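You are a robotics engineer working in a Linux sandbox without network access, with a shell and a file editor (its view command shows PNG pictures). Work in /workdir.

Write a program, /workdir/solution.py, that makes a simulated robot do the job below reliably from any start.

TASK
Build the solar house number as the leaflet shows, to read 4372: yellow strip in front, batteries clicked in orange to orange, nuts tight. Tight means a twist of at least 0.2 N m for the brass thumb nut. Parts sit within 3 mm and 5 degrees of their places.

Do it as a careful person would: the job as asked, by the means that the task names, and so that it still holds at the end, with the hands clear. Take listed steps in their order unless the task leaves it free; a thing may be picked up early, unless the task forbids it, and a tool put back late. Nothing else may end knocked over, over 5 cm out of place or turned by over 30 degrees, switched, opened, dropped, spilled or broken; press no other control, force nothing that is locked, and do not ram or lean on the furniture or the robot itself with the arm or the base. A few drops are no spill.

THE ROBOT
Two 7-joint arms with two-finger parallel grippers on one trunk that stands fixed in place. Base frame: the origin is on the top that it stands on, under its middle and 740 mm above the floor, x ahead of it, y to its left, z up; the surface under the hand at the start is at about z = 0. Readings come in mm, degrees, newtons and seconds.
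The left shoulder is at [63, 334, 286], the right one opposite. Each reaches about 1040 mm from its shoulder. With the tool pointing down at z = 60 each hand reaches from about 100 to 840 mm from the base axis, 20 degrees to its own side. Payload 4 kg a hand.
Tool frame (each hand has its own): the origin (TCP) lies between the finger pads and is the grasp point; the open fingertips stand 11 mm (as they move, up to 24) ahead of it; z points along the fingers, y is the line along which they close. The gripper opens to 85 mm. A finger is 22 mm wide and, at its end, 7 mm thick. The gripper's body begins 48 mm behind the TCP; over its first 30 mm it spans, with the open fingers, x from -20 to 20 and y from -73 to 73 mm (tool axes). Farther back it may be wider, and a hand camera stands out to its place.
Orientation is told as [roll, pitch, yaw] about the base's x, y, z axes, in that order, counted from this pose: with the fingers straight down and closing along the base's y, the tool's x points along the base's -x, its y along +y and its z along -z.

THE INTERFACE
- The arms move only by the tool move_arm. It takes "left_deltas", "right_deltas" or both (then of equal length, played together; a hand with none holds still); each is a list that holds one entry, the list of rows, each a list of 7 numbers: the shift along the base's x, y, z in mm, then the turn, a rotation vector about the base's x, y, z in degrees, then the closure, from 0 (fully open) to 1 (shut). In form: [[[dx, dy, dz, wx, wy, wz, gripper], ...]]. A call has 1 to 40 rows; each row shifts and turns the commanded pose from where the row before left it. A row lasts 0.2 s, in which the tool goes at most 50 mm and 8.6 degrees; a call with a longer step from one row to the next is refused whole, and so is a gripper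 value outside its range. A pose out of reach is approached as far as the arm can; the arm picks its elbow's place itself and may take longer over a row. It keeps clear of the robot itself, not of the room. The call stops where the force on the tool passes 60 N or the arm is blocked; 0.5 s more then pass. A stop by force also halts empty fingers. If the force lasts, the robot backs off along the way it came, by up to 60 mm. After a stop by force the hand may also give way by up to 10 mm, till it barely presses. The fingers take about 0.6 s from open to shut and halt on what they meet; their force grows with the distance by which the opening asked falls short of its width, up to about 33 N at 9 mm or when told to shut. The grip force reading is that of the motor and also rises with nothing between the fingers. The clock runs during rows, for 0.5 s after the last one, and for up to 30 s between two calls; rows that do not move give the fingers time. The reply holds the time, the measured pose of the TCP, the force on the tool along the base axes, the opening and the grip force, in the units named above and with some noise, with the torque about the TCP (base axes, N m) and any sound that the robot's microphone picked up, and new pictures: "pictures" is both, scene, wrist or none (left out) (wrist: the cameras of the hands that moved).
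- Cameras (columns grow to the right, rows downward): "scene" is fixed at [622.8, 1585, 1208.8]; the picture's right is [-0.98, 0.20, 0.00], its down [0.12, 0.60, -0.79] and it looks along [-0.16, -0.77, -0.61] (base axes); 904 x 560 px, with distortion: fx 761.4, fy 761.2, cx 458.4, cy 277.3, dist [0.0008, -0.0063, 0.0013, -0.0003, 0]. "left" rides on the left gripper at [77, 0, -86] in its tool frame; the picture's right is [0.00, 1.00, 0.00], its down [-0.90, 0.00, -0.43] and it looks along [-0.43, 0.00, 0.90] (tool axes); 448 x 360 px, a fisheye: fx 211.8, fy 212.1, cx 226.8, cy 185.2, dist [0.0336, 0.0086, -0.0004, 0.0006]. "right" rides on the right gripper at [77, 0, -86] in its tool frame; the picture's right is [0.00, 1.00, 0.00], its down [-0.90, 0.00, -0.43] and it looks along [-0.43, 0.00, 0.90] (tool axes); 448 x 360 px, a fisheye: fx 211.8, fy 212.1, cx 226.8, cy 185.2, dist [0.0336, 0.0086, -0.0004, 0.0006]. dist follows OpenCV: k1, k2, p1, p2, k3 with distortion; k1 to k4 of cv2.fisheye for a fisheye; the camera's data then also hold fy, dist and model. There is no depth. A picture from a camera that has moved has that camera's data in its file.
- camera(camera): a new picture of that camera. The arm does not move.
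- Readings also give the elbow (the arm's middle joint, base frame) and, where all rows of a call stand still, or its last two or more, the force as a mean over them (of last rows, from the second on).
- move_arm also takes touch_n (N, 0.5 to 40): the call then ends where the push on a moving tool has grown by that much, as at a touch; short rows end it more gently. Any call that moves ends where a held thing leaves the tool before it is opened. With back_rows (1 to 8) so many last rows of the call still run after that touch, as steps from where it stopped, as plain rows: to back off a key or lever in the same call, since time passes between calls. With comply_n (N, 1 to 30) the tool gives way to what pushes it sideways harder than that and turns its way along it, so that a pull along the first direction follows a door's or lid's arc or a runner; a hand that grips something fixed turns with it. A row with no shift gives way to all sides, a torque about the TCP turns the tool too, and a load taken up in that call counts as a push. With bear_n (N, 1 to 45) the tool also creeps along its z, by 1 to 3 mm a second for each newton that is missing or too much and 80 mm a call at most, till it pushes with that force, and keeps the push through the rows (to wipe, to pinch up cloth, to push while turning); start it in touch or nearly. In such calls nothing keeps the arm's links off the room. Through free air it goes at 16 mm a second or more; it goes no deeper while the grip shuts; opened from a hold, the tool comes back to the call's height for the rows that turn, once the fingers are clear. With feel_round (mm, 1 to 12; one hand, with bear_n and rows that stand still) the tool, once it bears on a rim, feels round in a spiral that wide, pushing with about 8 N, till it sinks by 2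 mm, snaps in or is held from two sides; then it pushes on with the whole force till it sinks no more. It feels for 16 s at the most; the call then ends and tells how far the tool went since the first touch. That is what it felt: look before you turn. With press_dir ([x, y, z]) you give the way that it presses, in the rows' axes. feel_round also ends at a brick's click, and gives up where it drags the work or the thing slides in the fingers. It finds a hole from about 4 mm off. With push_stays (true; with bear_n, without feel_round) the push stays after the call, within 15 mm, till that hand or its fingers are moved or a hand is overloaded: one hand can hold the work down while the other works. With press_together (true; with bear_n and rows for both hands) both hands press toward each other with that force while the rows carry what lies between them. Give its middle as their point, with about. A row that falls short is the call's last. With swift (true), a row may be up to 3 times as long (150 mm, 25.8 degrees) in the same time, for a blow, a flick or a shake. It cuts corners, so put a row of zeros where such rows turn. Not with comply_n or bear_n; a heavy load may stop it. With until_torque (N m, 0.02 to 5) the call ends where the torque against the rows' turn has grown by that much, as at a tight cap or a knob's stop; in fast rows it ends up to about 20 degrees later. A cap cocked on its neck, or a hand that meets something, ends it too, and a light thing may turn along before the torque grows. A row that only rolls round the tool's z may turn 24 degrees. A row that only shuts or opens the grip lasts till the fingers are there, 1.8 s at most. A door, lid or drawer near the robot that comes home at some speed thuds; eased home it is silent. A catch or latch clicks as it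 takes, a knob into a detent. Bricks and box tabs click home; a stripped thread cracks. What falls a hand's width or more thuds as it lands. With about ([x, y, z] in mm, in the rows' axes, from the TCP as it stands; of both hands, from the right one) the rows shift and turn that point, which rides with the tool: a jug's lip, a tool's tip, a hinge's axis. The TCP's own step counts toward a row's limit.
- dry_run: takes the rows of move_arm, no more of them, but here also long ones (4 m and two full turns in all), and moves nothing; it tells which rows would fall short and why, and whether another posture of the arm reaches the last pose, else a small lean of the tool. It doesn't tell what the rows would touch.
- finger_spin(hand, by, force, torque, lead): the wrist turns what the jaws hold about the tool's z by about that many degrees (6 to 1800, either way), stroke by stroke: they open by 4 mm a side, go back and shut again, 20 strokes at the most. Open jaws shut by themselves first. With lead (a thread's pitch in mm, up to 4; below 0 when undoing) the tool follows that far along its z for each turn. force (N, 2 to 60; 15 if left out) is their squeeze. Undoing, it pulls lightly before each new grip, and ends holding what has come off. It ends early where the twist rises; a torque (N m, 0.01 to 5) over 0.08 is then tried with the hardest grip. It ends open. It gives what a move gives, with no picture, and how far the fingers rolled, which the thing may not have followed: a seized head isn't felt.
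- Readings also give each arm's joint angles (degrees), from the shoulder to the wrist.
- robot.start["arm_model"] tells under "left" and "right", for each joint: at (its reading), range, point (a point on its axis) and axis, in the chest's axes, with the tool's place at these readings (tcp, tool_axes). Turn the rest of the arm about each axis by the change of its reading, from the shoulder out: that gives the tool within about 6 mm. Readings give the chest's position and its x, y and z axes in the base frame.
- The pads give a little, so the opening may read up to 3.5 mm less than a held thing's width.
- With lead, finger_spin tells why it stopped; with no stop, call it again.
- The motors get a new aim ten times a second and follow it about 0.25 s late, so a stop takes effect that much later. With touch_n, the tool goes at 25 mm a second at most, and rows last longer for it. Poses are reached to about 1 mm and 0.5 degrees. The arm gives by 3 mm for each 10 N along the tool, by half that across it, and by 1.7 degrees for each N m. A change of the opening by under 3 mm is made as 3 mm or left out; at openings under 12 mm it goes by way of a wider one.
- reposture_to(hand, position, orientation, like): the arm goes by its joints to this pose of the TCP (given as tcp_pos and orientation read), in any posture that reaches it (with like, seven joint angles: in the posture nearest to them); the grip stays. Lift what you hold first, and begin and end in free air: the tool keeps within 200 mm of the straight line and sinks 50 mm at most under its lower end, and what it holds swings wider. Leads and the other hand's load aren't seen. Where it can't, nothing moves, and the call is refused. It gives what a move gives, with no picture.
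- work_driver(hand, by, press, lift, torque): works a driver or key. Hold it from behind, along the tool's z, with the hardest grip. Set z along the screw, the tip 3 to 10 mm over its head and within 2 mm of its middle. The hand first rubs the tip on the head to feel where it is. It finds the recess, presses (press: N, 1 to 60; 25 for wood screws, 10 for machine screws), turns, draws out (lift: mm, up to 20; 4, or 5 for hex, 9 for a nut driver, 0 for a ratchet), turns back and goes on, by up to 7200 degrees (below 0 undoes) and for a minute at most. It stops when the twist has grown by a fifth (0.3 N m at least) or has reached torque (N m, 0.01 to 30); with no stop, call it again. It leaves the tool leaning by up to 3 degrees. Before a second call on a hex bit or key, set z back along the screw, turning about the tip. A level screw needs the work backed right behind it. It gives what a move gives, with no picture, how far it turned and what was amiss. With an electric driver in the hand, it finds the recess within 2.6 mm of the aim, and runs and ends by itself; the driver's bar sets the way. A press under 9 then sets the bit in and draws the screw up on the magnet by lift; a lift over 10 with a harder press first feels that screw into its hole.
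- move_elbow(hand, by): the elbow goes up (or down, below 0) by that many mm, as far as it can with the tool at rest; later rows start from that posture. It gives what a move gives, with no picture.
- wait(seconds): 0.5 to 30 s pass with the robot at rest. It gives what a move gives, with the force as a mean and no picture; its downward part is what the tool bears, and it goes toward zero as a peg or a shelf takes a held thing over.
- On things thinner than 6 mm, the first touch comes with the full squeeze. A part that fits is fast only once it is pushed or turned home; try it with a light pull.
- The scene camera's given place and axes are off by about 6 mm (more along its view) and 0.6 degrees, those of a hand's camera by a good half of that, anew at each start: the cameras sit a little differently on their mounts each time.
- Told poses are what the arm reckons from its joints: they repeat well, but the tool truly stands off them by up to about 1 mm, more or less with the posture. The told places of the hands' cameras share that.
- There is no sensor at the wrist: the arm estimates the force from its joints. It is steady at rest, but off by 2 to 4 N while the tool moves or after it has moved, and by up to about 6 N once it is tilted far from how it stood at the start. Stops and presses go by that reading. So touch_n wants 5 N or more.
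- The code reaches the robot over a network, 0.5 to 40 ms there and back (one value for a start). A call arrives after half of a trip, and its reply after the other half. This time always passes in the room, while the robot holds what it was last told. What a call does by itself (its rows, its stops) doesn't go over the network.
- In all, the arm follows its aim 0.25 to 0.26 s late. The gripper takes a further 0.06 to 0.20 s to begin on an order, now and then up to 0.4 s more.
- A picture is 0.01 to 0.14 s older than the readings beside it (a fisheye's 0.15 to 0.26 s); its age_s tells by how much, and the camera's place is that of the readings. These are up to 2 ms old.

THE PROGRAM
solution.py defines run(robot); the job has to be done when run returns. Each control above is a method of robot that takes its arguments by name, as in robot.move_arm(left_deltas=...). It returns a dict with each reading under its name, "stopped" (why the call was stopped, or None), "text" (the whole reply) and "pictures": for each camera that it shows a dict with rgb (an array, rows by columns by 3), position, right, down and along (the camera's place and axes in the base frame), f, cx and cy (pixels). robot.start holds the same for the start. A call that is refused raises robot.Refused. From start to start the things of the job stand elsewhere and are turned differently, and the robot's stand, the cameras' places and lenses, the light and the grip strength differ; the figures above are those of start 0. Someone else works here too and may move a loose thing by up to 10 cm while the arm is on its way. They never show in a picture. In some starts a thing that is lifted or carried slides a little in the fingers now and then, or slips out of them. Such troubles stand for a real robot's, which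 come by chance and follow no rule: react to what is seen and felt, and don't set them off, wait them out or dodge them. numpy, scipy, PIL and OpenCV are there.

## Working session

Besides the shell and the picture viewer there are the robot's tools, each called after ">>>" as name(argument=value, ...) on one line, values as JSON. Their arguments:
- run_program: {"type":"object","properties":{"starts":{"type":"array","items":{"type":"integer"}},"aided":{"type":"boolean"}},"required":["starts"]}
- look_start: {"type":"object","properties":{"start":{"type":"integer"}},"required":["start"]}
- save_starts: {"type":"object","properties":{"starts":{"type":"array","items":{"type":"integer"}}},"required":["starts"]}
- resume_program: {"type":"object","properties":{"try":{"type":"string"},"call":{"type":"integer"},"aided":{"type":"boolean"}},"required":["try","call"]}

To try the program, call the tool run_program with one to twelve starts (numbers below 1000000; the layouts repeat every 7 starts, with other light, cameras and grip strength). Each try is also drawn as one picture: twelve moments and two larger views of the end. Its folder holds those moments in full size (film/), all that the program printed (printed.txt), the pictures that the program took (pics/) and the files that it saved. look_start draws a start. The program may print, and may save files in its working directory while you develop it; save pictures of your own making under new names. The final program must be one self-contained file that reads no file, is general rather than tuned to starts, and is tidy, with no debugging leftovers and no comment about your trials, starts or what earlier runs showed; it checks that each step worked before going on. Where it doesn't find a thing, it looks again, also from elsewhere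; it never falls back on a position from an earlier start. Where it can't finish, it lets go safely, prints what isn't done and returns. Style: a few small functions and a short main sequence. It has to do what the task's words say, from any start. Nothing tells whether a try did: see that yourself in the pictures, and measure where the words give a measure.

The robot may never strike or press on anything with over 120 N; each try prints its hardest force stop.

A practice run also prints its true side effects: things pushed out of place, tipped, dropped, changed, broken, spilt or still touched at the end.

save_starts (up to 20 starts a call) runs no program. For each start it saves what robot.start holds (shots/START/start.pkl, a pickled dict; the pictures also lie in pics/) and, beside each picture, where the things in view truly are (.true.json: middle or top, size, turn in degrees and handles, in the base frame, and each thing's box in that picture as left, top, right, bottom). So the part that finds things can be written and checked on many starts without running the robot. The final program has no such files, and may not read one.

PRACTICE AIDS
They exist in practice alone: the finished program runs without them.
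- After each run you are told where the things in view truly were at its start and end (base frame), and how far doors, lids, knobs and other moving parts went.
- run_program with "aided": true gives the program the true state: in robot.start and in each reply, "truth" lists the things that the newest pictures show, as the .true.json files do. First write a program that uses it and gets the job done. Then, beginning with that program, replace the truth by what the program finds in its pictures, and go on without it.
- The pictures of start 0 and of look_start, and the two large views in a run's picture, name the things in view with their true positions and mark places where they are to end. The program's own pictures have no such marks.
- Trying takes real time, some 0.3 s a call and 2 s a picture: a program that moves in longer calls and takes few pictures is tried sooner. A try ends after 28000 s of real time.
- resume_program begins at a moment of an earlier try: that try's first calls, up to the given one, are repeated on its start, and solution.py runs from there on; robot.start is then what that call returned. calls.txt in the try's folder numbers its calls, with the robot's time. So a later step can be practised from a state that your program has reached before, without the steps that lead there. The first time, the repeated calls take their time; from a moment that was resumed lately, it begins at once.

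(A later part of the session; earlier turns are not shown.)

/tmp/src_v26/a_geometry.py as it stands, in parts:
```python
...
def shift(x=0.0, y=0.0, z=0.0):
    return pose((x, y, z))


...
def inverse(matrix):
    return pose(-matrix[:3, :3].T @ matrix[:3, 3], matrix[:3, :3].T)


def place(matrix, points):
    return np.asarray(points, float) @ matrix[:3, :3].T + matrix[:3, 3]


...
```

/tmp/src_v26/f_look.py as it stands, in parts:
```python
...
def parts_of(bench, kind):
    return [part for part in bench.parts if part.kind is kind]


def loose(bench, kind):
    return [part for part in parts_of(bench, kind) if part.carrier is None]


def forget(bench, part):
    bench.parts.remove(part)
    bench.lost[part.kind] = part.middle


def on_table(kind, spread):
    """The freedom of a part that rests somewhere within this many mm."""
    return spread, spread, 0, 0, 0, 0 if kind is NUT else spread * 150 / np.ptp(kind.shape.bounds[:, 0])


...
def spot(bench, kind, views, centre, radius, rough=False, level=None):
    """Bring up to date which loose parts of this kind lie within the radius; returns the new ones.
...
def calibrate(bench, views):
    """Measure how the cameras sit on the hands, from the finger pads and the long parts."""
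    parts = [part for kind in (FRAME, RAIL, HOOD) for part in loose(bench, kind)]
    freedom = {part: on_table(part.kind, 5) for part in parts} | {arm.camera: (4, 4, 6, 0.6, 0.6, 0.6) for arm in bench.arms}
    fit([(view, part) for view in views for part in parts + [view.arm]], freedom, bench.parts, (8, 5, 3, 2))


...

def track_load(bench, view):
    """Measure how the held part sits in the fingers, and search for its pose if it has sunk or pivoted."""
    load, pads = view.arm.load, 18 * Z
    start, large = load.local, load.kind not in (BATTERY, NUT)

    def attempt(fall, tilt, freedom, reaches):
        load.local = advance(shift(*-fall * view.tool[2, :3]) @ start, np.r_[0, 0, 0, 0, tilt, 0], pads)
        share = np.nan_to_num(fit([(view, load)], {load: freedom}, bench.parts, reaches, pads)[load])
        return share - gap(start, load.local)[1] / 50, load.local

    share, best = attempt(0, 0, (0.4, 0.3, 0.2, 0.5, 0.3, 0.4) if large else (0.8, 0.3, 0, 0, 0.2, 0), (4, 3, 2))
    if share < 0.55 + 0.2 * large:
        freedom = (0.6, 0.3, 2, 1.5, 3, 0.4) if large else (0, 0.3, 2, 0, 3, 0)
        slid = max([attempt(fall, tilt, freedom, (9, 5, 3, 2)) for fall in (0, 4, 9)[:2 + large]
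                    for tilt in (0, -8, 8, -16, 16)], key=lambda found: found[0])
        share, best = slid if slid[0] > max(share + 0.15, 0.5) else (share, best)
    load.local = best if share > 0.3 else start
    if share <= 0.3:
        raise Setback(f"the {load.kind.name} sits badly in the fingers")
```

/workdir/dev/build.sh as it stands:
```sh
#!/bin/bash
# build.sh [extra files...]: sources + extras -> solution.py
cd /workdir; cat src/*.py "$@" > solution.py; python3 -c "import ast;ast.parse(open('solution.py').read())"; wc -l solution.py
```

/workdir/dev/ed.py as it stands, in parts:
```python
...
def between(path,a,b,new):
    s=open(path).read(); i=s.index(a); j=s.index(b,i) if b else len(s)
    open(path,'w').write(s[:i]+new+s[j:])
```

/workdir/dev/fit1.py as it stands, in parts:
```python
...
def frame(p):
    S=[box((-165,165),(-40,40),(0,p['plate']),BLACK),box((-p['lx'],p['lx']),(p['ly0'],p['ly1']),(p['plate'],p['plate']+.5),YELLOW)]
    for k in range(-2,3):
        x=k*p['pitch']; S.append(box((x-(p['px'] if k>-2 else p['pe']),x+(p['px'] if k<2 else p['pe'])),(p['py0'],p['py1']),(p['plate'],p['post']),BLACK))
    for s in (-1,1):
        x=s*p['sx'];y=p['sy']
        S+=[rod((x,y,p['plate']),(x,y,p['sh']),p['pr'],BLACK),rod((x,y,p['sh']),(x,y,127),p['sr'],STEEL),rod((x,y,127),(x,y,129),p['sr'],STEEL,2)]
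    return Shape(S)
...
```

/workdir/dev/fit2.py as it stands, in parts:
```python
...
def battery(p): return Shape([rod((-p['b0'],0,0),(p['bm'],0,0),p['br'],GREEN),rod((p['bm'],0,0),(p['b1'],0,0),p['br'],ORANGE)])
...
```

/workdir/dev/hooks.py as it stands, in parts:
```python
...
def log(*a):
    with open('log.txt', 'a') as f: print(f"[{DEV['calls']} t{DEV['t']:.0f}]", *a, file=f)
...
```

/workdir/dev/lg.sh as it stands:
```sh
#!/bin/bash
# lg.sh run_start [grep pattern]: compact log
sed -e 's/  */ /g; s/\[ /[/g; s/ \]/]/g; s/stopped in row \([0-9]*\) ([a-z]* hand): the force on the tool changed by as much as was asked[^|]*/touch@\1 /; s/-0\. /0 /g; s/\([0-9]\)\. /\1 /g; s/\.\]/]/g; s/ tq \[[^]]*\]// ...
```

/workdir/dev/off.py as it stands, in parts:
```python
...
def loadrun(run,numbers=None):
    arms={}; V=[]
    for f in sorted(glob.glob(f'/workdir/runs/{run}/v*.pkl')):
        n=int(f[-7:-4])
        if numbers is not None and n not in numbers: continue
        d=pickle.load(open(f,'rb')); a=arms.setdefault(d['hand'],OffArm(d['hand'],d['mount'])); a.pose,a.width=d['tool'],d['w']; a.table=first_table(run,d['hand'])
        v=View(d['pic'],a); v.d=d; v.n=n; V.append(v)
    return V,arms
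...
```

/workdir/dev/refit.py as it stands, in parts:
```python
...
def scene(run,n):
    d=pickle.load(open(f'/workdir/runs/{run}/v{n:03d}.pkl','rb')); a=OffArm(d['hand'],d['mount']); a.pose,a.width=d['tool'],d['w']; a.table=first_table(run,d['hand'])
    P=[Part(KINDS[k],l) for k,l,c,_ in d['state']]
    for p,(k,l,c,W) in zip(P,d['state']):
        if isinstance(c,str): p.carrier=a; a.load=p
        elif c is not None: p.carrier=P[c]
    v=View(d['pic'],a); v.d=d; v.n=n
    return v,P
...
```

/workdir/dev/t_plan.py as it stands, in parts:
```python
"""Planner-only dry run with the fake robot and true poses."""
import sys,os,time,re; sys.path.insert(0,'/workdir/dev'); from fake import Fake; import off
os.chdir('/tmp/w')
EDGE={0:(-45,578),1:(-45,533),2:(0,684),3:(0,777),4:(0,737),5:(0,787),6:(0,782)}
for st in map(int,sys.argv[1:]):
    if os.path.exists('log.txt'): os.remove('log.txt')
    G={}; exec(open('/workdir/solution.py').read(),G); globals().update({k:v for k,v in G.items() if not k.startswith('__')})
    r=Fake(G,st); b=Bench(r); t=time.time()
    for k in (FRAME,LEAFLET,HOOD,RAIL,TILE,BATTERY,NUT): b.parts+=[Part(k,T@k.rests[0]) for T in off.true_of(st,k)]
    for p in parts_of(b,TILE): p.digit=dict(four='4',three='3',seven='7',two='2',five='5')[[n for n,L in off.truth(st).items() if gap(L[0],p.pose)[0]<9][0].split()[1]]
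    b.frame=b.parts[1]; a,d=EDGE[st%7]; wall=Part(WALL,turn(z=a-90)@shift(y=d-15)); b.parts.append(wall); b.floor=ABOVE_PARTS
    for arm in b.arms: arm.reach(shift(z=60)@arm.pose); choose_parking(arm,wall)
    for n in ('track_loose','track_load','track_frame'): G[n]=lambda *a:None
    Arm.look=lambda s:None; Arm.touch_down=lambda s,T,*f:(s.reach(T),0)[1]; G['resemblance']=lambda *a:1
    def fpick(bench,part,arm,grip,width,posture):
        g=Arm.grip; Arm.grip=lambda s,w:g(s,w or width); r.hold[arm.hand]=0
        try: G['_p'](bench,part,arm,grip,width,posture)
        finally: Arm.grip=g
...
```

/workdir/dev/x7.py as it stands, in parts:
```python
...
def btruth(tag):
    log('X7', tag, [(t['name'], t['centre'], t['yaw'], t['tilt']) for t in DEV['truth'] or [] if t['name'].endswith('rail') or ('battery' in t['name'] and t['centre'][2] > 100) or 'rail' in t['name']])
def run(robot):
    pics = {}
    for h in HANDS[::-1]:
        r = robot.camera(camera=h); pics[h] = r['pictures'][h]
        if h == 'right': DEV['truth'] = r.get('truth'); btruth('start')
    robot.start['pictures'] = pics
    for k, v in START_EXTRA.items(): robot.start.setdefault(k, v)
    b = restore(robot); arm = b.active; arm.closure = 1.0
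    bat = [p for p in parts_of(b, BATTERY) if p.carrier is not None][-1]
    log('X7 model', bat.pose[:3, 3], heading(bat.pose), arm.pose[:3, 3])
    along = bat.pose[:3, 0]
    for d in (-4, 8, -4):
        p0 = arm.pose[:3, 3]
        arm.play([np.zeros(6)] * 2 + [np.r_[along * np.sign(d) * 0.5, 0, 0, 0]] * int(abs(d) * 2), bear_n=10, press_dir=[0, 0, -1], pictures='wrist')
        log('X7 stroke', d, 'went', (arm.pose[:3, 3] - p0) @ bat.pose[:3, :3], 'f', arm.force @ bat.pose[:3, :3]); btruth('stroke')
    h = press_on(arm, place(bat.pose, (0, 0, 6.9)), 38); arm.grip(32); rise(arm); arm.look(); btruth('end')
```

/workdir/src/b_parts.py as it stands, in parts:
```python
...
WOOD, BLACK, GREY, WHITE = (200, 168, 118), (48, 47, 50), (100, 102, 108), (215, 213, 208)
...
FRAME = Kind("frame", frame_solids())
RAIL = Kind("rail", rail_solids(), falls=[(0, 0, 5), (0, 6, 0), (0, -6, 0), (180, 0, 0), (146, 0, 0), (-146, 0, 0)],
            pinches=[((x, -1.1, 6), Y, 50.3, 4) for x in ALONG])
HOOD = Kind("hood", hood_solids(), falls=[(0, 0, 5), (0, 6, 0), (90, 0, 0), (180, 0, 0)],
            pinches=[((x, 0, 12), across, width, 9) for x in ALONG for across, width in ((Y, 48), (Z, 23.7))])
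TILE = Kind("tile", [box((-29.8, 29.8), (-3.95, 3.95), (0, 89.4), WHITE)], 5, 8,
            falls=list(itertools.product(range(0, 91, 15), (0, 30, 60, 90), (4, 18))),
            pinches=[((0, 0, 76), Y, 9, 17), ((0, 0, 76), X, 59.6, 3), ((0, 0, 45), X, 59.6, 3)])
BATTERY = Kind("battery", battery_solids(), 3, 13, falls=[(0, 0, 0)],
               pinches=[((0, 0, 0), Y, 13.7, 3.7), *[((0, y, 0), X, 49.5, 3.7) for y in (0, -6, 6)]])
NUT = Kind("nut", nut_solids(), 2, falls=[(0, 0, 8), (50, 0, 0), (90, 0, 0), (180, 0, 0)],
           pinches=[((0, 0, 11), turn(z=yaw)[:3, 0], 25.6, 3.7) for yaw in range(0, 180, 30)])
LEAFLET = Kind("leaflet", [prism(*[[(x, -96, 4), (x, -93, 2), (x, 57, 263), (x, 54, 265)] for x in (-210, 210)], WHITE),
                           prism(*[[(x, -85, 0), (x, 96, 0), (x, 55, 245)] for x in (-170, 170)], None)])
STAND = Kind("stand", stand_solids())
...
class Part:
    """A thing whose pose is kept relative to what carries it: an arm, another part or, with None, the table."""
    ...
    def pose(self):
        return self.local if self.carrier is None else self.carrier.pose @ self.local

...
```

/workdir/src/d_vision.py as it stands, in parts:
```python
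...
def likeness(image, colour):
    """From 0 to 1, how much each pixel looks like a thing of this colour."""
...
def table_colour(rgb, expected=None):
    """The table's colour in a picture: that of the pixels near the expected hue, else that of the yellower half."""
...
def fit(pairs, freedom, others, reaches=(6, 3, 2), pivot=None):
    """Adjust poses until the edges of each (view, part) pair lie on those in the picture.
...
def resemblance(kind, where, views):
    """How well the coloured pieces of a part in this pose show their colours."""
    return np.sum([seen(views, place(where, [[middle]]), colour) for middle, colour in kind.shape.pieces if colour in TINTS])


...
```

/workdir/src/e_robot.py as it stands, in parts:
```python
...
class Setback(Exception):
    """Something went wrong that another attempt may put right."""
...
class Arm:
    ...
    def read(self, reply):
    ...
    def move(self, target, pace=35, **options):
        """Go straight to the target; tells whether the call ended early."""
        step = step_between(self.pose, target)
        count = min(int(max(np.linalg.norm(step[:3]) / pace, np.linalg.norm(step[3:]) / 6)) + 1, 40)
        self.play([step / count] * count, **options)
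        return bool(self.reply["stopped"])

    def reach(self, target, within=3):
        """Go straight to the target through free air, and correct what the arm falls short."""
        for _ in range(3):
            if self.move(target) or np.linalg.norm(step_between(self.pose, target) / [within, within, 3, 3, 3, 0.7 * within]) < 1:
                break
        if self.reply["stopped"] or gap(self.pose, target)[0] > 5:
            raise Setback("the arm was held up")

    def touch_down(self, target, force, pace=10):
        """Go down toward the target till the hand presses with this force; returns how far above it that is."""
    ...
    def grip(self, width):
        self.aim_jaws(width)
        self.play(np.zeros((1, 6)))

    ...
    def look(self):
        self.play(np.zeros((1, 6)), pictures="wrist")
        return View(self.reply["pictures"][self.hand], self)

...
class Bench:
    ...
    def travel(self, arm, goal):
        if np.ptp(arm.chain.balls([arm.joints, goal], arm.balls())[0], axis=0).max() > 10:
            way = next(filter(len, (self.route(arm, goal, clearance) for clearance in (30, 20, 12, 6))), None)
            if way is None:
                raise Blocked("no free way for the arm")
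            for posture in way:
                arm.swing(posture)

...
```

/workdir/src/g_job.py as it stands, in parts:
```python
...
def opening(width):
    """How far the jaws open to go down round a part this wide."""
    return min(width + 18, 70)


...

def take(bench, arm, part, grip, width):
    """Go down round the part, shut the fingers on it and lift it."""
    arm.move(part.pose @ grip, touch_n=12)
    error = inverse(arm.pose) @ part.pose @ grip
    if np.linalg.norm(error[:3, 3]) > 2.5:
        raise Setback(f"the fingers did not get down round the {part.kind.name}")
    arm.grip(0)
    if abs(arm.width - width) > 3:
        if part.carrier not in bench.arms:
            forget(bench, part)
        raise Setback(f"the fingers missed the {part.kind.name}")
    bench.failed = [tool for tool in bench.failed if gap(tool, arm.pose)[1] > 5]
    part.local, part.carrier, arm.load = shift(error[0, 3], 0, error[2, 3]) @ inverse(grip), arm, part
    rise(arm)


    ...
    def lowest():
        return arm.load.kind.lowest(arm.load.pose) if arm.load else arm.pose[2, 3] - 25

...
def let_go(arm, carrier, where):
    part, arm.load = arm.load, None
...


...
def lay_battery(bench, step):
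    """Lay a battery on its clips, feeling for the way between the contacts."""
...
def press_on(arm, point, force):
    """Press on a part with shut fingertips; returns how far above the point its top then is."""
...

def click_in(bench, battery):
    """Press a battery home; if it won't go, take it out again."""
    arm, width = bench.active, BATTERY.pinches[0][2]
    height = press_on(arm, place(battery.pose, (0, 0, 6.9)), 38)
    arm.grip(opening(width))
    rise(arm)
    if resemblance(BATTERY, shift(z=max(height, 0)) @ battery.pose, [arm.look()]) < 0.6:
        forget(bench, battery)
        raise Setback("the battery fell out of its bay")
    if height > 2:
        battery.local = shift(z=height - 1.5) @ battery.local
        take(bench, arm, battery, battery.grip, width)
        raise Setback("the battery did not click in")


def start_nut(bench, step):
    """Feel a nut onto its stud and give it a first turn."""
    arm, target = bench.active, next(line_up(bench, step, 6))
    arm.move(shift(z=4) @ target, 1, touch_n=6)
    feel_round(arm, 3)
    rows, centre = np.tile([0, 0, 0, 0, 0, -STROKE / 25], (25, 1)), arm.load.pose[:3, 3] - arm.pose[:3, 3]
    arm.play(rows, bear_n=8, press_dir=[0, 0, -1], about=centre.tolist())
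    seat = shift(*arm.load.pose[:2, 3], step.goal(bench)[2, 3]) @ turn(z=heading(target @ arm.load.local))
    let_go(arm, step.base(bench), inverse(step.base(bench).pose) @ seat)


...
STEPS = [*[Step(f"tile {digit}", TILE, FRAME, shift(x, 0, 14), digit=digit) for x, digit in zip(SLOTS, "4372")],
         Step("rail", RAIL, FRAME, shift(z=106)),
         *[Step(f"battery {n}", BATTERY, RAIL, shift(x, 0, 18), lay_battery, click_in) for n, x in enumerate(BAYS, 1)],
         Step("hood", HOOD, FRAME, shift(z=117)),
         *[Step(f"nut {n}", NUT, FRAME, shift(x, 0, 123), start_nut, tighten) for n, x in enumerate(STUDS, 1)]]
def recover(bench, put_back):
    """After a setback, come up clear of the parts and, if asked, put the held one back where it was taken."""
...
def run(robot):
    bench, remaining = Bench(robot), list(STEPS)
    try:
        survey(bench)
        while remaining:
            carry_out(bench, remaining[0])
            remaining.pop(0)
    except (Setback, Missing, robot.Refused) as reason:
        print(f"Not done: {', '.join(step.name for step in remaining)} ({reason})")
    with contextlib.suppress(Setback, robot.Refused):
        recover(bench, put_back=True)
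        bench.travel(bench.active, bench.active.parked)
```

```bash
cd /workdir; dev/lg.sh 034_start66 "." 330
```

```text
[0 t0] X7 start [('lamp rail', [300.0, 295.0, 117.0], -89.0, 0), ('solar light battery', [300.0, 361.0, 128.0], -88.0, 9)]
[0 t293] X7 model [299.83 361.61 123.67] -88.14797742593595 [300.8 365.4 160.8]
[1 t296] X7 stroke -4 went [-1.29 0.24 -0.2] f [7.38 -3.84 10.3]
[1 t296] X7 stroke [('lamp rail', [300.0, 295.0, 117.0], -89.0, 0), ('solar light battery', [300.0, 361.0, 128.0], -88.0, 9)]
[2 t300] X7 stroke 8 went [2.98 -0.8 -0.3] f [-2.3 -3.03 9.1]
[2 t300] X7 stroke [('lamp rail', [300.0, 295.0, 117.0], -89.0, 0), ('solar light battery', [300.0, 361.0, 128.0], -88.0, 9)]
[3 t303] X7 stroke -4 went [-0.5 0.12 -0.1] f [6.53 -5.21 11.3]
[3 t303] X7 stroke [('lamp rail', [300.0, 295.0, 117.0], -89.0, 0), ('solar light battery', [300.0, 361.0, 128.0], -88.0, 9)]
[8 t310] reply right [299.4 366.1 156.9] f [-2.7, -1.3, 2.6] w 0.0 | touch@17 | heard: snap
[8 t310] touch 38 height 0.28 aside before [-0.41 0.27] after [-0.41 0.77] f [-2.7 -1.3 2.6]
[12 t313] X7 end [('lamp rail', [300.0, 295.0, 117.0], -89.0, 0), ('solar light battery', [300.0, 361.0, 124.0], -88.0, 0)]
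```

```bash
cd /workdir; python3 - <<'E'
s=open('/workdir/dev/x7.py').read()
a=s.index('    for d in (-4, 8, -4):')
open('/workdir/dev/x8.py','w').write(s[:a]+'''    for x, f in ((0, 38), (15, 6), (-15, 6), (15, 38), (-15, 38), (0, 38)):
        log('X7 press at', x, f); h = press_on(arm, place(bat.pose, (x, 0, 6.9)), f)
''')
E
python3 dev/mkresume.py 033_start66 33 "battery 1" dev/extra0.py dev/x8.py
```

```text
1756 solution.py
call ['159'] t 296.8
```

>>> resume_program(try="033_start66", call=155, aided=true)

```text
start 66: the program ran to its end; ended at 333 s after 32 calls; force stops 0; side effects: none; picture: runs/035_start66/film.png
truly, at the start (base frame, mm): house number frame middle [301.0, 294.0, 65.0], turned -89.0 degrees; number four tile middle [314.0, 611.0, 53.0], turned -105.0 degrees; number three tile middle [198.0, 604.0, 53.0], turned -105.0 degrees; number seven tile middle [335.0, 688.0, 53.0], turned -105.0 degrees; number two tile middle [239.0, 754.0, 53.0], turned -105.0 degrees; lamp rail middle [176.0, 300.0, 11.0], turned -97.0 degrees; solar panel hood middle [349.0, -108.0, 12.0], turned -108.0 degrees; solar light battery middle [112.0, 78.0, 13.0], turned 33.0 degrees; solar light battery middle [135.0, 43.0, 13.0], turned -147.0 degrees; solar light battery middle [158.0, 7.0, 13.0], turned 33.0 degrees; brass thumb nut middle [140.0, -104.0, 8.0], turned -104.0 degrees; brass thumb nut middle [225.0, -186.0, 8.0], turned -69.0 degrees; number five tile middle [218.0, 679.0, 53.0], turned -105.0 degrees; grooved tile rack middle [272.0, 664.0, 11.0], turned -105.0 degrees; cell rest middle [135.0, 43.0, 4.0], turned -57.0 degrees
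truly, at the end (base frame, mm): house number frame middle [301.0, 294.0, 65.0], turned -89.0 degrees; number four tile middle [299.0, 397.0, 59.0], turned -89.0 degrees; number three tile middle [300.0, 328.0, 59.0], turned -89.0 degrees; number seven tile middle [301.0, 259.0, 59.0], turned -88.0 degrees; number two tile middle [303.0, 192.0, 59.0], turned -88.0 degrees; lamp rail middle [300.0, 295.0, 117.0], turned -89.0 degrees; solar panel hood middle [349.0, -108.0, 12.0], turned -108.0 degrees; solar light battery middle [300.0, 361.0, 124.0], turned -88.0 degrees; solar light battery middle [135.0, 42.0, 13.0], turned -147.0 degrees; solar light battery middle [158.0, 7.0, 13.0], turned 33.0 degrees; brass thumb nut middle [140.0, -104.0, 8.0], turned -104.0 degrees; brass thumb nut middle [225.0, -186.0, 8.0], turned -69.0 degrees; leaflet middle [545.0, 413.0, 133.0], turned -107.0 degrees; grooved tile rack middle [272.0, 664.0, 11.0], turned -105.0 degrees; number five tile middle [218.0, 679.0, 53.0], turned -105.0 degrees; cell rest middle [135.0, 42.0, 4.0], turned -57.0 degrees
```

```bash
cd /workdir; dev/lg.sh 035_start66 "." 200
```

```text
[0 t0] X7 start [('lamp rail', [300.0, 295.0, 117.0], -89.0, 0), ('solar light battery', [300.0, 361.0, 128.0], -88.0, 9)]
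[0 t293] X7 model [299.83 361.61 123.67] -88.14797742593595 [300.8 365.4 160.8]
[0 t293] X7 press at 0 38
[4 t300] reply right [299.2 365.6 156.8] f [-4.8, -0.6, 2.8] w 0.0 | touch@16 | heard: snap
[4 t300] touch 38 height 0.18 aside before [-0.41 0.07] after [-0.61 0.27] f [-4.8 -0.6 2.8]
[5 t300] X7 press at 15 6
[9 t305] reply right [300.5 350.6 156.7] f [-2.0, 0.5, 3.6] w 0.0 | touch@8 | 
[9 t305] touch 6 height 0.09 aside before [-0.38 -0.19] after [0.12 0.21] f [-2 0.5 3.6]
[10 t306] X7 press at -15 6
[14 t310] reply right [299.2 379.6 156.9] f [-1.1, 0.2, 1.0] w 0.0 | touch@9 | 
[14 t310] touch 6 height 0.29 aside before [0.29 0.58] after [-0.21 -0.82] f [-1.1 0.2 1]
[15 t311] X7 press at 15 38
[19 t318] reply right [301 351.4 156.7] f [-2.4, -0.7, 3.6] w 0.0 | touch@16 | 
[19 t318] touch 38 height 0.09 aside before [0.12 0.06] after [0.62 0.96] f [-2.4 -0.7 3.6]
[20 t319] X7 press at -15 38
[24 t325] reply right [299.7 380.4 156.8] f [-0.9, -0.7, 2.5] w 0.0 | touch@17 | 
[24 t325] touch 38 height 0.21 aside before [-0.16 -0.31] after [0.34 -0.11] f [-0.9 -0.7 2.5]
[25 t326] X7 press at 0 38
[29 t332] reply right [300.2 366.2 156.8] f [-2.2, -1.8, 3.6] w 0.0 | touch@17 | 
[29 t332] touch 38 height 0.25 aside before [0 -0.09] after [0.4 0.41] f [-2.2 -1.8 3.6]
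```

```bash
cd /workdir; for s in 58 67 59; do echo "--- $s"; dev/lg.sh 033_start$s "." 250 | grep -v route | grep -B9 -A5 "SETBACK" | cut -c1-230 | head -44; done
```

```text
--- 58
[125 t249] fit v28 tile 0.84 d[0 -0.1 0 0.1 0 -0] 
[125 t249] fit v28 frame 0.75 d[0.2 0.3 0 0 0 -0.1] 
[129 t256] reply left [282.9 -48.8 97.3] f [0.0, 1.0, 1.2] w 9.2 | touch@9 | 
[129 t256] touch 10 height -0.20 aside before [-0.07 0.62] after [0.33 -0.68] f [0 1 1.2]
[131 t258] ===== rail
[131 t258] pick rail left lean 0 [16 10 -69 127 12 50 -1]
[135 t265] fit v29 rail 0.99 d[0.8 0.7 0 0 0 -0.1] 
[137 t267] fit v30 rail 0.99 d[0.5 0.2 0 0 0 0] 
[140 t272] reply left [110.4 79.4 142] f [0.0, -0.8, -0.4] w 18.7 | stopped in row 4 (left hand): the held thing left the tool; the commanded pose is now the measured one | 
[140 t272] SETBACK the arm was held up
[141 t273] SETBACK the rail slipped out of the fingers
[153 t294] spot rail [31, 32, 33, 34] [([108.0, 60.0, 11.0], -93, 0, None, 'new')] cpu 22
[153 t294] truth []
[153 t294] pick rail left lean 0 [14 10 -71 127 12 51 0]
[157 t325] fit v35 rail 0.97 d[0.2 0.4 0 0 0 -0.1] 
[159 t327] fit v36 rail 0.99 d[0.3 0.4 0 0 0 -0] 
--
[479 t1230] spot nut [94, 95, 96, 97] [([6.0, -393.0, 8.0], -52, 0, None, 'new')] cpu 18
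[479 t1230] truth []
[479 t1230] pick nut right lean 45 [-117 20 0 128 4 77 3]
[486 t1278] fit v98 nut 0.82 d[0 -0.2 0 0 0 0] 
[488 t1280] fit v99 nut 0.69 d[0.4 0.7 0 0 0 0] 
[497 t1300] nutmove [] [97.8 133.6 50.8] q7 22 f [-2.6 -2.5 3.8] [0.53, -0.01, 0.47]
[498 t1301] nutmove [] [98 131.5 50.5] q7 23 f [-1.8 -2.8 3.4] [0.48, 0.15, 0.48]
[499 t1302] nutmove [] [98.2 133.5 48.8] q7 22 f [-1.4 -3.2 3.1] [0.42, 0.06, 0.61]
[500 t1303] reply right [98.4 133.5 36.9] f [0.2, -1.8, 2.8] w 0.0 | stopped in row 5 (right hand): the held thing left the tool; the commanded pose is now the measured one | 
[500 t1303] SETBACK the nut slipped out of the fingers
[522 t1362] spot nut [100, 101, 102, 103] [([91.0, 130.0, 13.0], -113, 89, None, 'new')] cpu 16
[522 t1362] truth []
[522 t1362] pick nut right lean 45 [97 50 -23 71 44 101 -149]
[533 t1420] fit v104 nut 0.62 d[-0.5 -0.4 0 0 0 0] 
[535 t1422] fit v105 nut 0.94 d[-0.3 -0.2 0 0 0 0] 
--- 67
[264 t499] fit v52 nut 0.90 d[0.6 -0.4 0 0 0 0] 
[266 t501] fit v53 nut 0.82 d[-0.1 0 0 0 0 0] 
[274 t518] nutmove [] [138.1 40.2 52.2] q7 6 f [-1 2.3 0.5] [-0.3, -0.11, -0.03]
[275 t520] reply right [138.1 40.3 27.5] f [-1.8, 2.5, 1.8] w 25.2 | touch@11 | 
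[275 t520] nutmove ['touch_n'] [138.1 40.3 27.5] q7 6 f [-1.8 2.5 1.8] [-0.21, -0.26, 0.08]
[275 t520] touch 8 height -0.20 aside before [0.44 -0.1] after [0.44 0] f [-1.8 2.5 1.8]
[277 t524] pick nut right lean 0 [78 15 0 110 0 55 46]
[280 t530] fit v54 nut 0.96 d[-0.2 -0.3 0 0 0 0] 
[282 t532] fit v55 nut 0.85 d[0.5 0 0 0 0 0] 
[284 t535] SETBACK the fingers missed the nut
[296 t561] spot nut [56, 57, 58, 59] [([207.0, -479.0, 8.0], -126, 0, None, ''), ([89.0, 74.0, 8.0], -120, 0, None, 'new')] cpu 17
[296 t561] truth []
[296 t561] pick nut right lean 10 [83 26 0 94 -4 69 -21]
[299 t594] fit v60 nut 0.84 d[-0.2 0.3 0 0 0 0] 
[301 t597] fit v61 nut 0.87 d[0 -0.1 0 0 0 0] 
--- 59
[213 t397] pick battery right lean 0 [74 14 0 113 0 53 -40]
[217 t404] fit v47 battery 0.97 d[0.7 -1.9 0 0 0 -0.2] 
[219 t406] fit v48 battery 0.73 d[-0.1 0.3 0 0 0 1.1] 
[225 t419] fit v49 battery 0.90 d[1.6 0.1 0 0 -0.1 0] 
[225 t419] SLID [1.6 0.1 0 0 -0.1 0] 
[225 t419] fit v49 frame 0.78 d[0.5 -1.4 0 0 0 -0.3] ; rail 0.96 d[0 0.2 -0.1 0 0 0.1] 
[228 t421] fit v50 battery 0.88 d[0 0 0 0 0 0] 
[228 t421] fit v50 frame 0.53 d[-0.4 0 0 0 0 0.1] ; rail 0.98 d[0 0.2 0.2 0 0 0.1] 
[231 t425] reply right [304.2 229.5 160.4] f [0.5, 0.8, 0.6] w 0.0 | touch@5 | 
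[231 t425] SETBACK the battery slipped out of the fingers
[249 t461] spot battery [51, 52, 53, 54] [([303.0, 228.0, 128.0], -88, 10, None, 'new')] cpu 6
[249 t461] truth []
[249 t461] pick battery left lean 0 [23 2 0 126 0 52 66]
[253 t474] fit v55 battery 0.62 d[0.9 1 0 0 0 0.9] 
[255 t476] fit v56 battery 0.61 d[0.1 -0.1 0 0 0 -1.7] 
--
[268 t492] touch 9 height 5.88 aside before [0.08 -0.01] after [0.28 -0.31] f [0.3 1.2 0]
[269 t503] reply left [304.5 233.3 147.3] f [-0.5, 0.7, 0.3] w 13.9 | stopped in row 3 (left hand): it sank and bears again, or is held from two sides; the commanded pose is now th | the left tool went since the first touch: [0.4,
[274 t509] reply left [305.2 221.5 156.5] f [0.5, 0.1, 2.3] w 0.0 | touch@11 | 
[274 t509] touch 38 height -0.28 aside before [0.18 0.2] after [1.28 -0.5] f [0.5 0.1 2.3]
[278 t512] ===== hood
[278 t512] pick hood left lean 0 [57 35 0 80 0 66 52]
[281 t518] fit v60 hood 0.94 d[1.6 -0.1 0 0 0 -0] 
[283 t520] fit v61 hood 0.98 d[-0.3 0.2 0 0 0 -0] 
[287 t526] reply left [350 -108.8 194.1] f [0.0, 0.9, -0.3] w 0.0 | stopped (left hand): the held thing left the tool; the commanded pose is now the measured one | heard: thud
[287 t526] SETBACK the hood slipped out of the fingers
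[301 t556] spot hood [62, 63, 64, 65] [([317.0, -96.0, 24.0], 75, 90, None, 'new')] cpu 3
[301 t556] truth []
[301 t556] pick hood left lean 0 [59 30 0 85 0 65 46]
[310 t606] fit v66 hood 0.83 d[0.6 -0.6 0 0 0 -0.1] 
[312 t608] fit v67 hood 0.67 d[0.1 0.2 0 0 0 -0] 
```

```bash
cd /workdir; cat > /tmp/e.py <<'E'
import sys; sys.path.insert(0,'/workdir/dev'); from ed import *
sub('/workdir/src/g_job.py',[('''    """Go down round the part, shut the fingers on it and lift it."""''','''    """Go down round the part and shut the fingers on it."""'''),
('''inverse(grip), arm, part
    rise(arm)
''','''inverse(grip), arm, part
'''),
('''    take(bench, arm, part, grip, width)


def rise''','''    take(bench, arm, part, grip, width)
    rise(arm)


def rise''')])
between('/workdir/src/g_job.py','def click_in(bench, battery):','def start_nut(','''def take_out(bench, battery):
    """Lift a battery a little way out of its bay; if the rail comes up with it, set both down again."""
    arm, rail, seat = bench.active, battery.carrier, battery.local
    take(bench, arm, battery, battery.grip, BATTERY.pinches[0][2])
    gripped = arm.pose
    arm.reach(shift(z=9) @ gripped)
    if fit([(arm.look(), rail)], {bench.frame: on_table(FRAME, 1)}, bench.parts, (3, 2))[rail] < 0.3:
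        arm.touch_down(gripped, 9, 2)
        let_go(arm, rail, seat)


def click_in(bench, battery):
    """Press a battery home, also toward its ends if it stays cocked; if it won't go, take it out again."""
    arm = bench.active
    for x in (0, 0, 12, -12, 0):
        height = press_on(arm, place(battery.pose, (x, 0, 6.9)), 38)
        if not x and not 2 < height < 8.5:
            break
    arm.grip(opening(BATTERY.pinches[0][2]))
    rise(arm)
    if resemblance(BATTERY, shift(z=max(height, 0)) @ battery.pose, [arm.look()]) < 0.6:
        forget(bench, battery)
        raise Setback("the battery fell out of its bay")
    if height > 2:
        take_out(bench, battery, height)
        raise Setback("the battery did not click in")


''')
sub('/workdir/src/g_job.py',[('def take_out(bench, battery):','def take_out(bench, battery, height):'),
('''    take(bench, arm, battery, battery.grip, BATTERY.pinches[0][2])
''','''    battery.local = shift(z=height - 1.5) @ seat
    take(bench, arm, battery, battery.grip, BATTERY.pinches[0][2])
''')])
E
python3 /tmp/e.py; grep -n "def take_out" -A34 src/g_job.py; cat > dev/t_survey.py <<'E'
"""Offline survey on the first eight views of saved runs."""
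import sys; sys.path.insert(0,'/workdir/dev'); from off import *
class B: pass
for run in sys.argv[1:]:
    V,arms=loadrun(run,range(1,9)); b=B(); b.arms=list(arms.values()); b.parts=[Part(STAND,shift())]; b.lost={}
    spot(b,FRAME,V,(300,0),650,rough=True)
    if not loose(b,FRAME): print(run,'no frame'); continue
    b.frame=loose(b,FRAME)[0]; calibrate(b,V); spot(b,LEAFLET,V,place(b.frame.pose,(0,250,0)),250,rough=True)
    for k in (HOOD,RAIL,TILE,BATTERY,NUT):
        spot(b,k,V,b.frame.pose[:3,3],700)
        if k is RAIL: calibrate(b,V)
    old={}
    for l in open(f'/workdir/runs/{run}/log.txt'):
        if '=====' in l: break
        if ' spot ' in l: old[l.split(' spot ')[1].split()[0]]=l.count('([')
    new={k.name:len(parts_of(b,k)) for k in (FRAME,LEAFLET,HOOD,RAIL,TILE,BATTERY,NUT)}
    print(run,'same' if new==old else f'DIFF old {old} new {new}',''.join(sorted(p.digit or '?' for p in parts_of(b,TILE))),new['nut'],flush=True)
E
export OMP_NUM_THREADS=1; R=$(cd runs; ls -d 033_start* 030_start* 024_start* 0{20,21,22,23}_start30 2>/dev/null); set -- $R; n=$#; (python3 dev/t_survey.py ${@:1:n/2} > /tmp/s1.txt 2>&1 &) ; python3 dev/t_survey.py ${@:n/2+1} > /tmp/s2.txt 2>&1; sleep 15; cat /tmp/s1.txt /tmp/s2.txt
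```

```text
343:def take_out(bench, battery, height):
344-    """Lift a battery a little way out of its bay; if the rail comes up with it, set both down again."""
345-    arm, rail, seat = bench.active, battery.carrier, battery.local
346-    battery.local = shift(z=height - 1.5) @ seat
347-    take(bench, arm, battery, battery.grip, BATTERY.pinches[0][2])
348-    gripped = arm.pose
349-    arm.reach(shift(z=9) @ gripped)
350-    if fit([(arm.look(), rail)], {bench.frame: on_table(FRAME, 1)}, bench.parts, (3, 2))[rail] < 0.3:
351-        arm.touch_down(gripped, 9, 2)
352-        let_go(arm, rail, seat)
353-
354-
355-def click_in(bench, battery):
356-    """Press a battery home, also toward its ends if it stays cocked; if it won't go, take it out again."""
357-    arm = bench.active
358-    for x in (0, 0, 12, -12, 0):
359-        height = press_on(arm, place(battery.pose, (x, 0, 6.9)), 38)
360-        if not x and not 2 < height < 8.5:
361-            break
362-    arm.grip(opening(BATTERY.pinches[0][2]))
363-    rise(arm)
364-    if resemblance(BATTERY, shift(z=max(height, 0)) @ battery.pose, [arm.look()]) < 0.6:
365-        forget(bench, battery)
366-        raise Setback("the battery fell out of its bay")
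367-    if height > 2:
368-        take_out(bench, battery, height)
369-        raise Setback("the battery did not click in")
370-
371-
372-def start_nut(bench, step):
373-    """Feel a nut onto its stud and give it a first turn."""
374-    arm, target = bench.active, next(line_up(bench, step, 6))
375-    arm.move(shift(z=4) @ target, 1, touch_n=6)
376-    feel_round(arm, 3)
377-    rows, centre = np.tile([0, 0, 0, 0, 0, -STROKE / 25], (25, 1)), arm.load.pose[:3, 3] - arm.pose[:3, 3]
024_start32 same ?? 2
024_start33 same ????? 2
024_start34 same 47??? 2
024_start35 same 23457 2
024_start36 same ????? 2
024_start37 same ????? 1
024_start38 same ????? 2
024_start39 same ?? 2
024_start40 same ????? 2
024_start41 same ????? 2
024_start42 same 23457 1
024_start43 same ????? 2
030_start44 same ????? 1
030_start45 same ????? 2
030_start46 same ??? 2
030_start47 same ????? 2
030_start48 same ????? 2
030_start49 same 23457 1
030_start50 same ????? 2
030_start51 same ????? 1
030_start52 same 347?? 2
030_start53 same ???? 2
030_start54 same ????? 2
030_start55 same 47??? 2
033_start56 same 23457 2
033_start57 same 47??? 2
033_start58 same ????? 1
033_start59 same ????? 2
033_start60 same 3??? 1
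033_start61 same ????? 2
033_start62 same 47??? 2
033_start63 DIFF old {'frame': 1, 'leaflet': 1, 'hood': 1, 'rail': 0, 'tile': 0, 'battery': 3, 'nut': 2} new {'frame': 1, 'leaflet': 1, 'hood': 1, 'rail': 1, 'tile': 5, 'battery': 3, 'nut': 2} 47??? 2
033_start64 same ????? 2
033_start66 same 23457 2
033_start67 same ??? 2
033_start69 same ????? 2
```

```bash
cd /workdir; cat > /tmp/a.py <<'E'
import sys; sys.path.insert(0,'/workdir/dev'); from refit import *
for run,n in (('033_start66',32),('033_start62',36),('030_start50',40),('033_start59',50),('033_start67',46)):
    out=[]
    for dz in (0,-2,-4,-6,-9):
        v,P=scene(run,n); rail=[p for p in P if p.kind is RAIL][0]; fr=[p for p in P if p.kind is FRAME][0]
        rail.local=shift(z=dz)@rail.local
        out.append(round(float(fit([(v,rail)],{fr:on_table(FRAME,1)},P,(3,2))[rail]),2))
    print(run,out)
E
export OMP_NUM_THREADS=1; python3 /tmp/a.py
cat > /tmp/aug.py <<'E'
import sys,os
src=open('/workdir/dev/t_survey.py').read()
pre='''
import off
MODE=os.environ['AUG']; _load=pickle.load
def load(f):
    d=_load(f)
    if isinstance(d,dict) and 'pic' in d:
        im=np.float32(d['pic']['rgb'])
        if MODE=='dark': im=im*0.55+np.random.default_rng(0).normal(size=im.shape)*3
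        if MODE=='bright': im=im*1.3
        if MODE=='blur': im=cv2.GaussianBlur(im,(0,0),1.0)
        if MODE=='warm': im=im*[1.15,0.97,0.75]
        if MODE=='noise': im=im+np.random.default_rng(0).normal(size=im.shape)*8
        d['pic']['rgb']=np.uint8(np.clip(im,0,255))
    return d
pickle.load=load
class B: pass'''
exec(src.replace('class B: pass',pre))
E
R="033_start56 033_start57 033_start58 033_start59 033_start60 033_start61 033_start62"; (for m in dark blur noise; do echo $m; AUG=$m python3 /tmp/aug.py $R; done > /tmp/s1.txt 2>&1 &); for m in bright warm; do echo $m; AUG=$m python3 /tmp/aug.py $R; done > /tmp/s2.txt 2>&1; sleep 75; cat /tmp/s1.txt /tmp/s2.txt | sed "s/DIFF old {[^}]*}//; s/'//g"
```

```text
033_start66 [0.94, 0.94, 0.77, 0.5, 0.5]
033_start62 [0.96, 0.96, 0.57, 0.54, 0.47]
030_start50 [0.9, 0.8, 0.54, 0.45, 0.44]
033_start59 [0.98, 0.8, 0.54, 0.58, 0.44]
033_start67 [0.88, 0.82, 0.45, 0.39, 0.1]
dark
033_start56  new {frame: 1, leaflet: 1, hood: 0, rail: 0, tile: 1, battery: 1, nut: 1} 7 1
033_start57  new {frame: 1, leaflet: 1, hood: 0, rail: 0, tile: 4, battery: 0, nut: 1} 7??? 1
033_start58  new {frame: 1, leaflet: 1, hood: 1, rail: 0, tile: 3, battery: 0, nut: 0} ??? 0
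033_start59  new {frame: 1, leaflet: 1, hood: 1, rail: 0, tile: 5, battery: 1, nut: 0} ????? 0
033_start60  new {frame: 1, leaflet: 1, hood: 1, rail: 0, tile: 2, battery: 3, nut: 0} 3? 0
033_start61  new {frame: 1, leaflet: 1, hood: 1, rail: 1, tile: 5, battery: 3, nut: 0} ????? 0
033_start62  new {frame: 1, leaflet: 1, hood: 1, rail: 0, tile: 3, battery: 1, nut: 0} 4?? 0
blur
033_start56 same 23457 2
033_start57  new {frame: 1, leaflet: 1, hood: 1, rail: 1, tile: 5, battery: 3, nut: 1} 47??? 1
033_start58 same ????? 1
033_start59 same ????? 2
033_start60  new {frame: 1, leaflet: 1, hood: 1, rail: 1, tile: 3, battery: 3, nut: 1} ??? 1
033_start61 same ????? 2
033_start62 same 47??? 2
noise
033_start56  new {frame: 1, leaflet: 1, hood: 0, rail: 0, tile: 0, battery: 0, nut: 0}  0
033_start57  new {frame: 1, leaflet: 1, hood: 0, rail: 0, tile: 0, battery: 0, nut: 0}  0
033_start58  new {frame: 1, leaflet: 1, hood: 0, rail: 0, tile: 0, battery: 0, nut: 0}  0
033_start59  new {frame: 1, leaflet: 1, hood: 0, rail: 0, tile: 3, battery: 0, nut: 0} ??? 0
033_start60  new {frame: 1, leaflet: 1, hood: 0, rail: 0, tile: 0, battery: 0, nut: 0}  0
033_start61  new {frame: 1, leaflet: 1, hood: 0, rail: 0, tile: 0, battery: 0, nut: 0}  0
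033_start62  new {frame: 1, leaflet: 1, hood: 0, rail: 0, tile: 0, battery: 0, nut: 0}  0
bright
033_start56 same 23457 2
033_start57 same 47??? 2
033_start58 same ????? 1
033_start59  new {frame: 1, leaflet: 1, hood: 1, rail: 1, tile: 4, battery: 3, nut: 2} ???? 2
033_start60  new {frame: 1, leaflet: 1, hood: 1, rail: 1, tile: 3, battery: 3, nut: 2} 3?? 2
033_start61  new {frame: 1, leaflet: 1, hood: 1, rail: 1, tile: 2, battery: 3, nut: 2} ?? 2
033_start62 same 47??? 2
warm
033_start56 same 23457 2
033_start57 same 47??? 2
033_start58 same ????? 1
033_start59  new {frame: 1, leaflet: 1, hood: 1, rail: 1, tile: 0, battery: 3, nut: 2}  2
033_start60  new {frame: 1, leaflet: 1, hood: 1, rail: 1, tile: 3, battery: 3, nut: 2} 3?? 2
033_start61  new {frame: 1, leaflet: 1, hood: 1, rail: 1, tile: 0, battery: 3, nut: 2}  2
033_start62  new {frame: 1, leaflet: 1, hood: 1, rail: 1, tile: 2, battery: 3, nut: 2} 47 2
```

```bash
cd /workdir; cat > /tmp/a.py <<'E'
import sys; sys.path.insert(0,'/workdir/dev'); from off import *
rows=[]; done=set()
def stat(name,rgb):
    t=table_colour(rgb); t=table_colour(rgb,t); im=np.float32(rgb*np.divide(WOOD,t))
    r,g,b=np.moveaxis(im+8,-1,0); tot=r+g+b
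    w=cv2.erode(np.uint8(cv2.GaussianBlur(likeness(cv2.GaussianBlur(im,(0,0),1.5),WOOD),(0,0),1)>.6),np.ones((7,7)))>0
    out=[]
    for f in ((2*g-r-b)/tot,(r-b)/tot,np.log(tot)):
        hp=f-cv2.GaussianBlur(f,(0,0),2); out.append(1.48*np.median(np.abs(hp[w]))*1000)
    rows.append((name,*out,(rgb[:240].max(2)>=253).mean()*100,t[0]))
for f in sorted(glob.glob('/workdir/runs/*/v00[15].pkl')):
    d=pickle.load(open(f,'rb')); key=f.split('_start')[1].split('/')[0]+d['hand'][0]
    if key not in done: done.add(key); stat(key,d['pic']['rgb'])
A=np.array([r[1:] for r in rows]); print(len(A))
for q in (0,5,25,50,75,90,95,99,100): print(q,np.percentile(A,q,axis=0))
for c in (0,3): o=np.argsort(-A[:,c]); print([(rows[i][0],round(A[i,c],1)) for i in o[:8]])
d=pickle.load(open('/workdir/runs/033_start58/v001.pkl','rb')); im=np.float32(d['pic']['rgb'])
stat('n8',np.clip(im+np.random.normal(size=im.shape)*8,0,255)); print(rows[-1]); stat('dark',np.clip(im*.55+np.random.normal(size=im.shape)*3,0,255)); print(rows[-1])
E
OMP_NUM_THREADS=1 python3 /tmp/a.py
```

```text
139
0 [  1.77   1.92   6.93   0.   138.  ]
5 [  2.01   2.06   8.55   0.   160.8 ]
25 [  2.41   2.43   9.64   0.   177.  ]
50 [  3.03   2.83  11.02   0.01 187.  ]
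75 [  4.03   3.46  13.11   0.19 203.  ]
90 [  4.95   4.05  15.41   1.08 215.  ]
95 [  5.35   4.26  16.35   5.95 222.  ]
99 [  5.82   4.94  17.64   8.64 225.24]
100 [  6.31   5.23  19.08  14.2  238.  ]
[('7r', np.float64(6.3)), ('26r', np.float64(5.8)), ('24r', np.float64(5.8)), ('53l', np.float64(5.7)), ('58r', np.float64(5.5)), ('50l', np.float64(5.5)), ('28l', np.float64(5.4)), ('60r', np.float64(5.3))]
[('101l', np.float64(14.2)), ('99l', np.float64(9.1)), ('36l', np.float64(7.9)), ('0r', np.float64(7.3)), ('43l', np.float64(7.1)), ('100r', np.float64(6.9)), ('4r', np.float64(6.6)), ('22r', np.float64(5.9))]
('n8', np.float32(51.114445), np.float32(30.461876), np.float32(38.45251), np.float64(0.0), np.float32(141.80362))
('dark', np.float32(35.456104), np.float32(21.0063), np.float32(27.920362), np.float64(0.0), np.float32(78.24974))
```

```bash
cd /workdir; cat > /tmp/a.py <<'E'
import sys; sys.path.insert(0,'/workdir/dev'); from refit import *
for run,n in (('033_start66',32),('033_start62',36),('030_start50',40),('033_start59',50),('033_start67',46),('033_start67',41),('033_start56',36),('033_start60',46),('033_start60',41)):
    out=[]
    for dz in (0,-2,-4,-6,-9,-12):
        v,P=scene(run,n); rail=[p for p in P if p.kind is RAIL][0]
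        seat=shift(0.5,0.7,dz)@rail.local
        rail.local=shift(z=4)@seat
        s=fit([(v,rail)],{rail:(1,1,5,0,0,0.3)},P,(5,3,2))[rail]
        out.append('%.1f(%.2f)'%(rail.local[2,3]-seat[2,3],s))
    print(run,v.arm.load and v.arm.load.kind.name,out)
E
OMP_NUM_THREADS=1 python3 /tmp/a.py
```

```text
033_start66 battery ['-0.9(0.89)', '1.0(0.94)', '3.0(0.94)', '5.0(0.94)', '8.0(0.94)', '11.0(0.94)']
033_start62 battery ['0.1(0.95)', '2.1(0.95)', '4.1(0.95)', '6.1(0.95)', '9.0(0.95)', '12.0(0.95)']
030_start50 battery ['0.1(0.90)', '2.1(0.90)', '4.1(0.90)', '6.1(0.90)', '9.1(0.90)', '12.1(0.90)']
033_start59 battery ['0.5(0.98)', '2.4(0.98)', '4.4(0.98)', '6.4(0.98)', '9.4(0.98)', '12.4(0.98)']
033_start67 battery ['-0.5(0.88)', '1.5(0.88)', '3.5(0.88)', '5.5(0.88)', '8.5(0.88)', '11.5(0.88)']
033_start67 battery ['0.3(0.98)', '2.3(0.98)', '4.3(0.98)', '6.3(0.98)', '9.3(0.98)', '12.3(0.98)']
033_start56 None ['4.0(nan)', '4.0(nan)', '4.0(nan)', '5.5(nan)', '4.0(nan)', '7.6(nan)']
033_start60 battery ['-0.2(0.91)', '1.8(0.91)', '3.8(0.91)', '5.8(0.91)', '8.8(0.91)', '1.7(0.23)']
033_start60 battery ['0.1(0.98)', '2.1(0.98)', '4.1(0.98)', '6.1(0.98)', '9.1(0.98)', '12.1(0.98)']
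```

```bash
cd /workdir; cat > /tmp/e.py <<'E'
import sys; sys.path.insert(0,'/workdir/dev'); from ed import *
between('/workdir/src/g_job.py','def take_out(bench, battery, height):','def click_in(','''def take_out(bench, battery, height):
    """Lift a battery a little way out of its bay; if the rail comes up with it, set both down again."""
    arm, rail, seat = bench.active, battery.carrier, battery.local
    battery.local = shift(z=height - 1.5) @ seat
    take(bench, arm, battery, battery.grip, BATTERY.pinches[0][2])
    gripped = arm.pose
    arm.reach(shift(z=9) @ gripped)
    if rail_lift(bench, rail, arm.look()) > 4.5:
        arm.touch_down(gripped, 9, 2)
        let_go(arm, rail, seat)


''')
sub('/workdir/src/f_look.py',[('''def track_load(bench, view):''','''def rail_lift(bench, rail, view):
    """How far above its seat the view shows the rail."""
    lifted = Part(RAIL, shift(z=4) @ rail.pose)
    fit([(view, lifted)], {lifted: (1, 1, 5, 0, 0, 0.3)}, [part for part in bench.parts if part is not rail], (5, 3, 2))
    return lifted.pose[2, 3] - rail.pose[2, 3]


def track_load(bench, view):''')])
sub('/workdir/src/g_job.py',[('''    with contextlib.suppress(Setback, robot.Refused):
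        recover(bench, put_back=True)
        bench.travel(bench.active, bench.active.parked)''','''    withdraw(bench)'''),
('''def run(robot):''','''def withdraw(bench):
    """Put back what is held, or else set it down where it is, and take the hand clear."""
    arm = bench.active
    with contextlib.suppress(Setback, arm.robot.Refused):
        recover(bench, put_back=True)
    with contextlib.suppress(Setback, arm.robot.Refused):
        if arm.load:
            arm.move(shift(z=-10 - arm.load.kind.lowest(arm.load.pose)) @ arm.pose, 10, touch_n=8)
            let_go(arm, None, arm.load.pose)
            rise(arm)
        bench.travel(arm, arm.parked)


def run(robot):''')])
s=open('/workdir/dev/x7.py').read()
a=s.index('    along = bat.pose')
open('/workdir/dev/x9.py','w').write(s[:a]+'''    bat.grip = inverse(np.array(GRIP))
    arm.reach(shift(z=20) @ arm.pose); arm.grip(32); rise(arm)
    take_out(b, bat, 4.18); btruth('taken'); log('X7 load', arm.load is not None)
    recover(b, False)
    if arm.load: lay_battery(b, STEPS[5])
    click_in(b, bat); btruth('end'); withdraw(b)
_rl = rail_lift
def rail_lift(*a):
    r = _rl(*a); log('X7 lift', r); return r
''' + 'GRIP = %r\n' % [l for k,l,c,_ in __import__('pickle').load(open('/workdir/runs/033_start66/v032.pkl','rb'))['state'] if isinstance(c,str)][0].tolist())
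E
python3 /tmp/e.py; python3 dev/mkresume.py 033_start66 33 "battery 1" dev/extra0.py dev/x9.py
```

```text
1795 solution.py
call ['159'] t 296.8
```

>>> resume_program(try="033_start66", call=155, aided=true)

```text
start 66: the program ran to its end; ended at 332 s after 27 calls; force stops 0; side effects: none; picture: runs/036_start66/film.png
truly, at the start (base frame, mm): house number frame middle [301.0, 294.0, 65.0], turned -89.0 degrees; number four tile middle [314.0, 611.0, 53.0], turned -105.0 degrees; number three tile middle [198.0, 604.0, 53.0], turned -105.0 degrees; number seven tile middle [335.0, 688.0, 53.0], turned -105.0 degrees; number two tile middle [239.0, 754.0, 53.0], turned -105.0 degrees; lamp rail middle [176.0, 300.0, 11.0], turned -97.0 degrees; solar panel hood middle [349.0, -108.0, 12.0], turned -108.0 degrees; solar light battery middle [112.0, 78.0, 13.0], turned 33.0 degrees; solar light battery middle [135.0, 43.0, 13.0], turned -147.0 degrees; solar light battery middle [158.0, 7.0, 13.0], turned 33.0 degrees; brass thumb nut middle [140.0, -104.0, 8.0], turned -104.0 degrees; brass thumb nut middle [225.0, -186.0, 8.0], turned -69.0 degrees; number five tile middle [218.0, 679.0, 53.0], turned -105.0 degrees; grooved tile rack middle [272.0, 664.0, 11.0], turned -105.0 degrees; cell rest middle [135.0, 43.0, 4.0], turned -57.0 degrees
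truly, at the end (base frame, mm): house number frame middle [301.0, 294.0, 65.0], turned -89.0 degrees; number four tile middle [299.0, 397.0, 59.0], turned -89.0 degrees; number three tile middle [300.0, 328.0, 59.0], turned -89.0 degrees; number seven tile middle [301.0, 259.0, 59.0], turned -88.0 degrees; number two tile middle [303.0, 192.0, 59.0], turned -88.0 degrees; lamp rail middle [301.0, 295.0, 117.0], turned -89.0 degrees; solar panel hood middle [349.0, -108.0, 12.0], turned -108.0 degrees; solar light battery middle [300.0, 361.0, 124.0], turned -89.0 degrees; solar light battery middle [135.0, 42.0, 13.0], turned -147.0 degrees; solar light battery middle [158.0, 7.0, 13.0], turned 33.0 degrees; brass thumb nut middle [140.0, -104.0, 8.0], turned -104.0 degrees; brass thumb nut middle [225.0, -186.0, 8.0], turned -69.0 degrees
```

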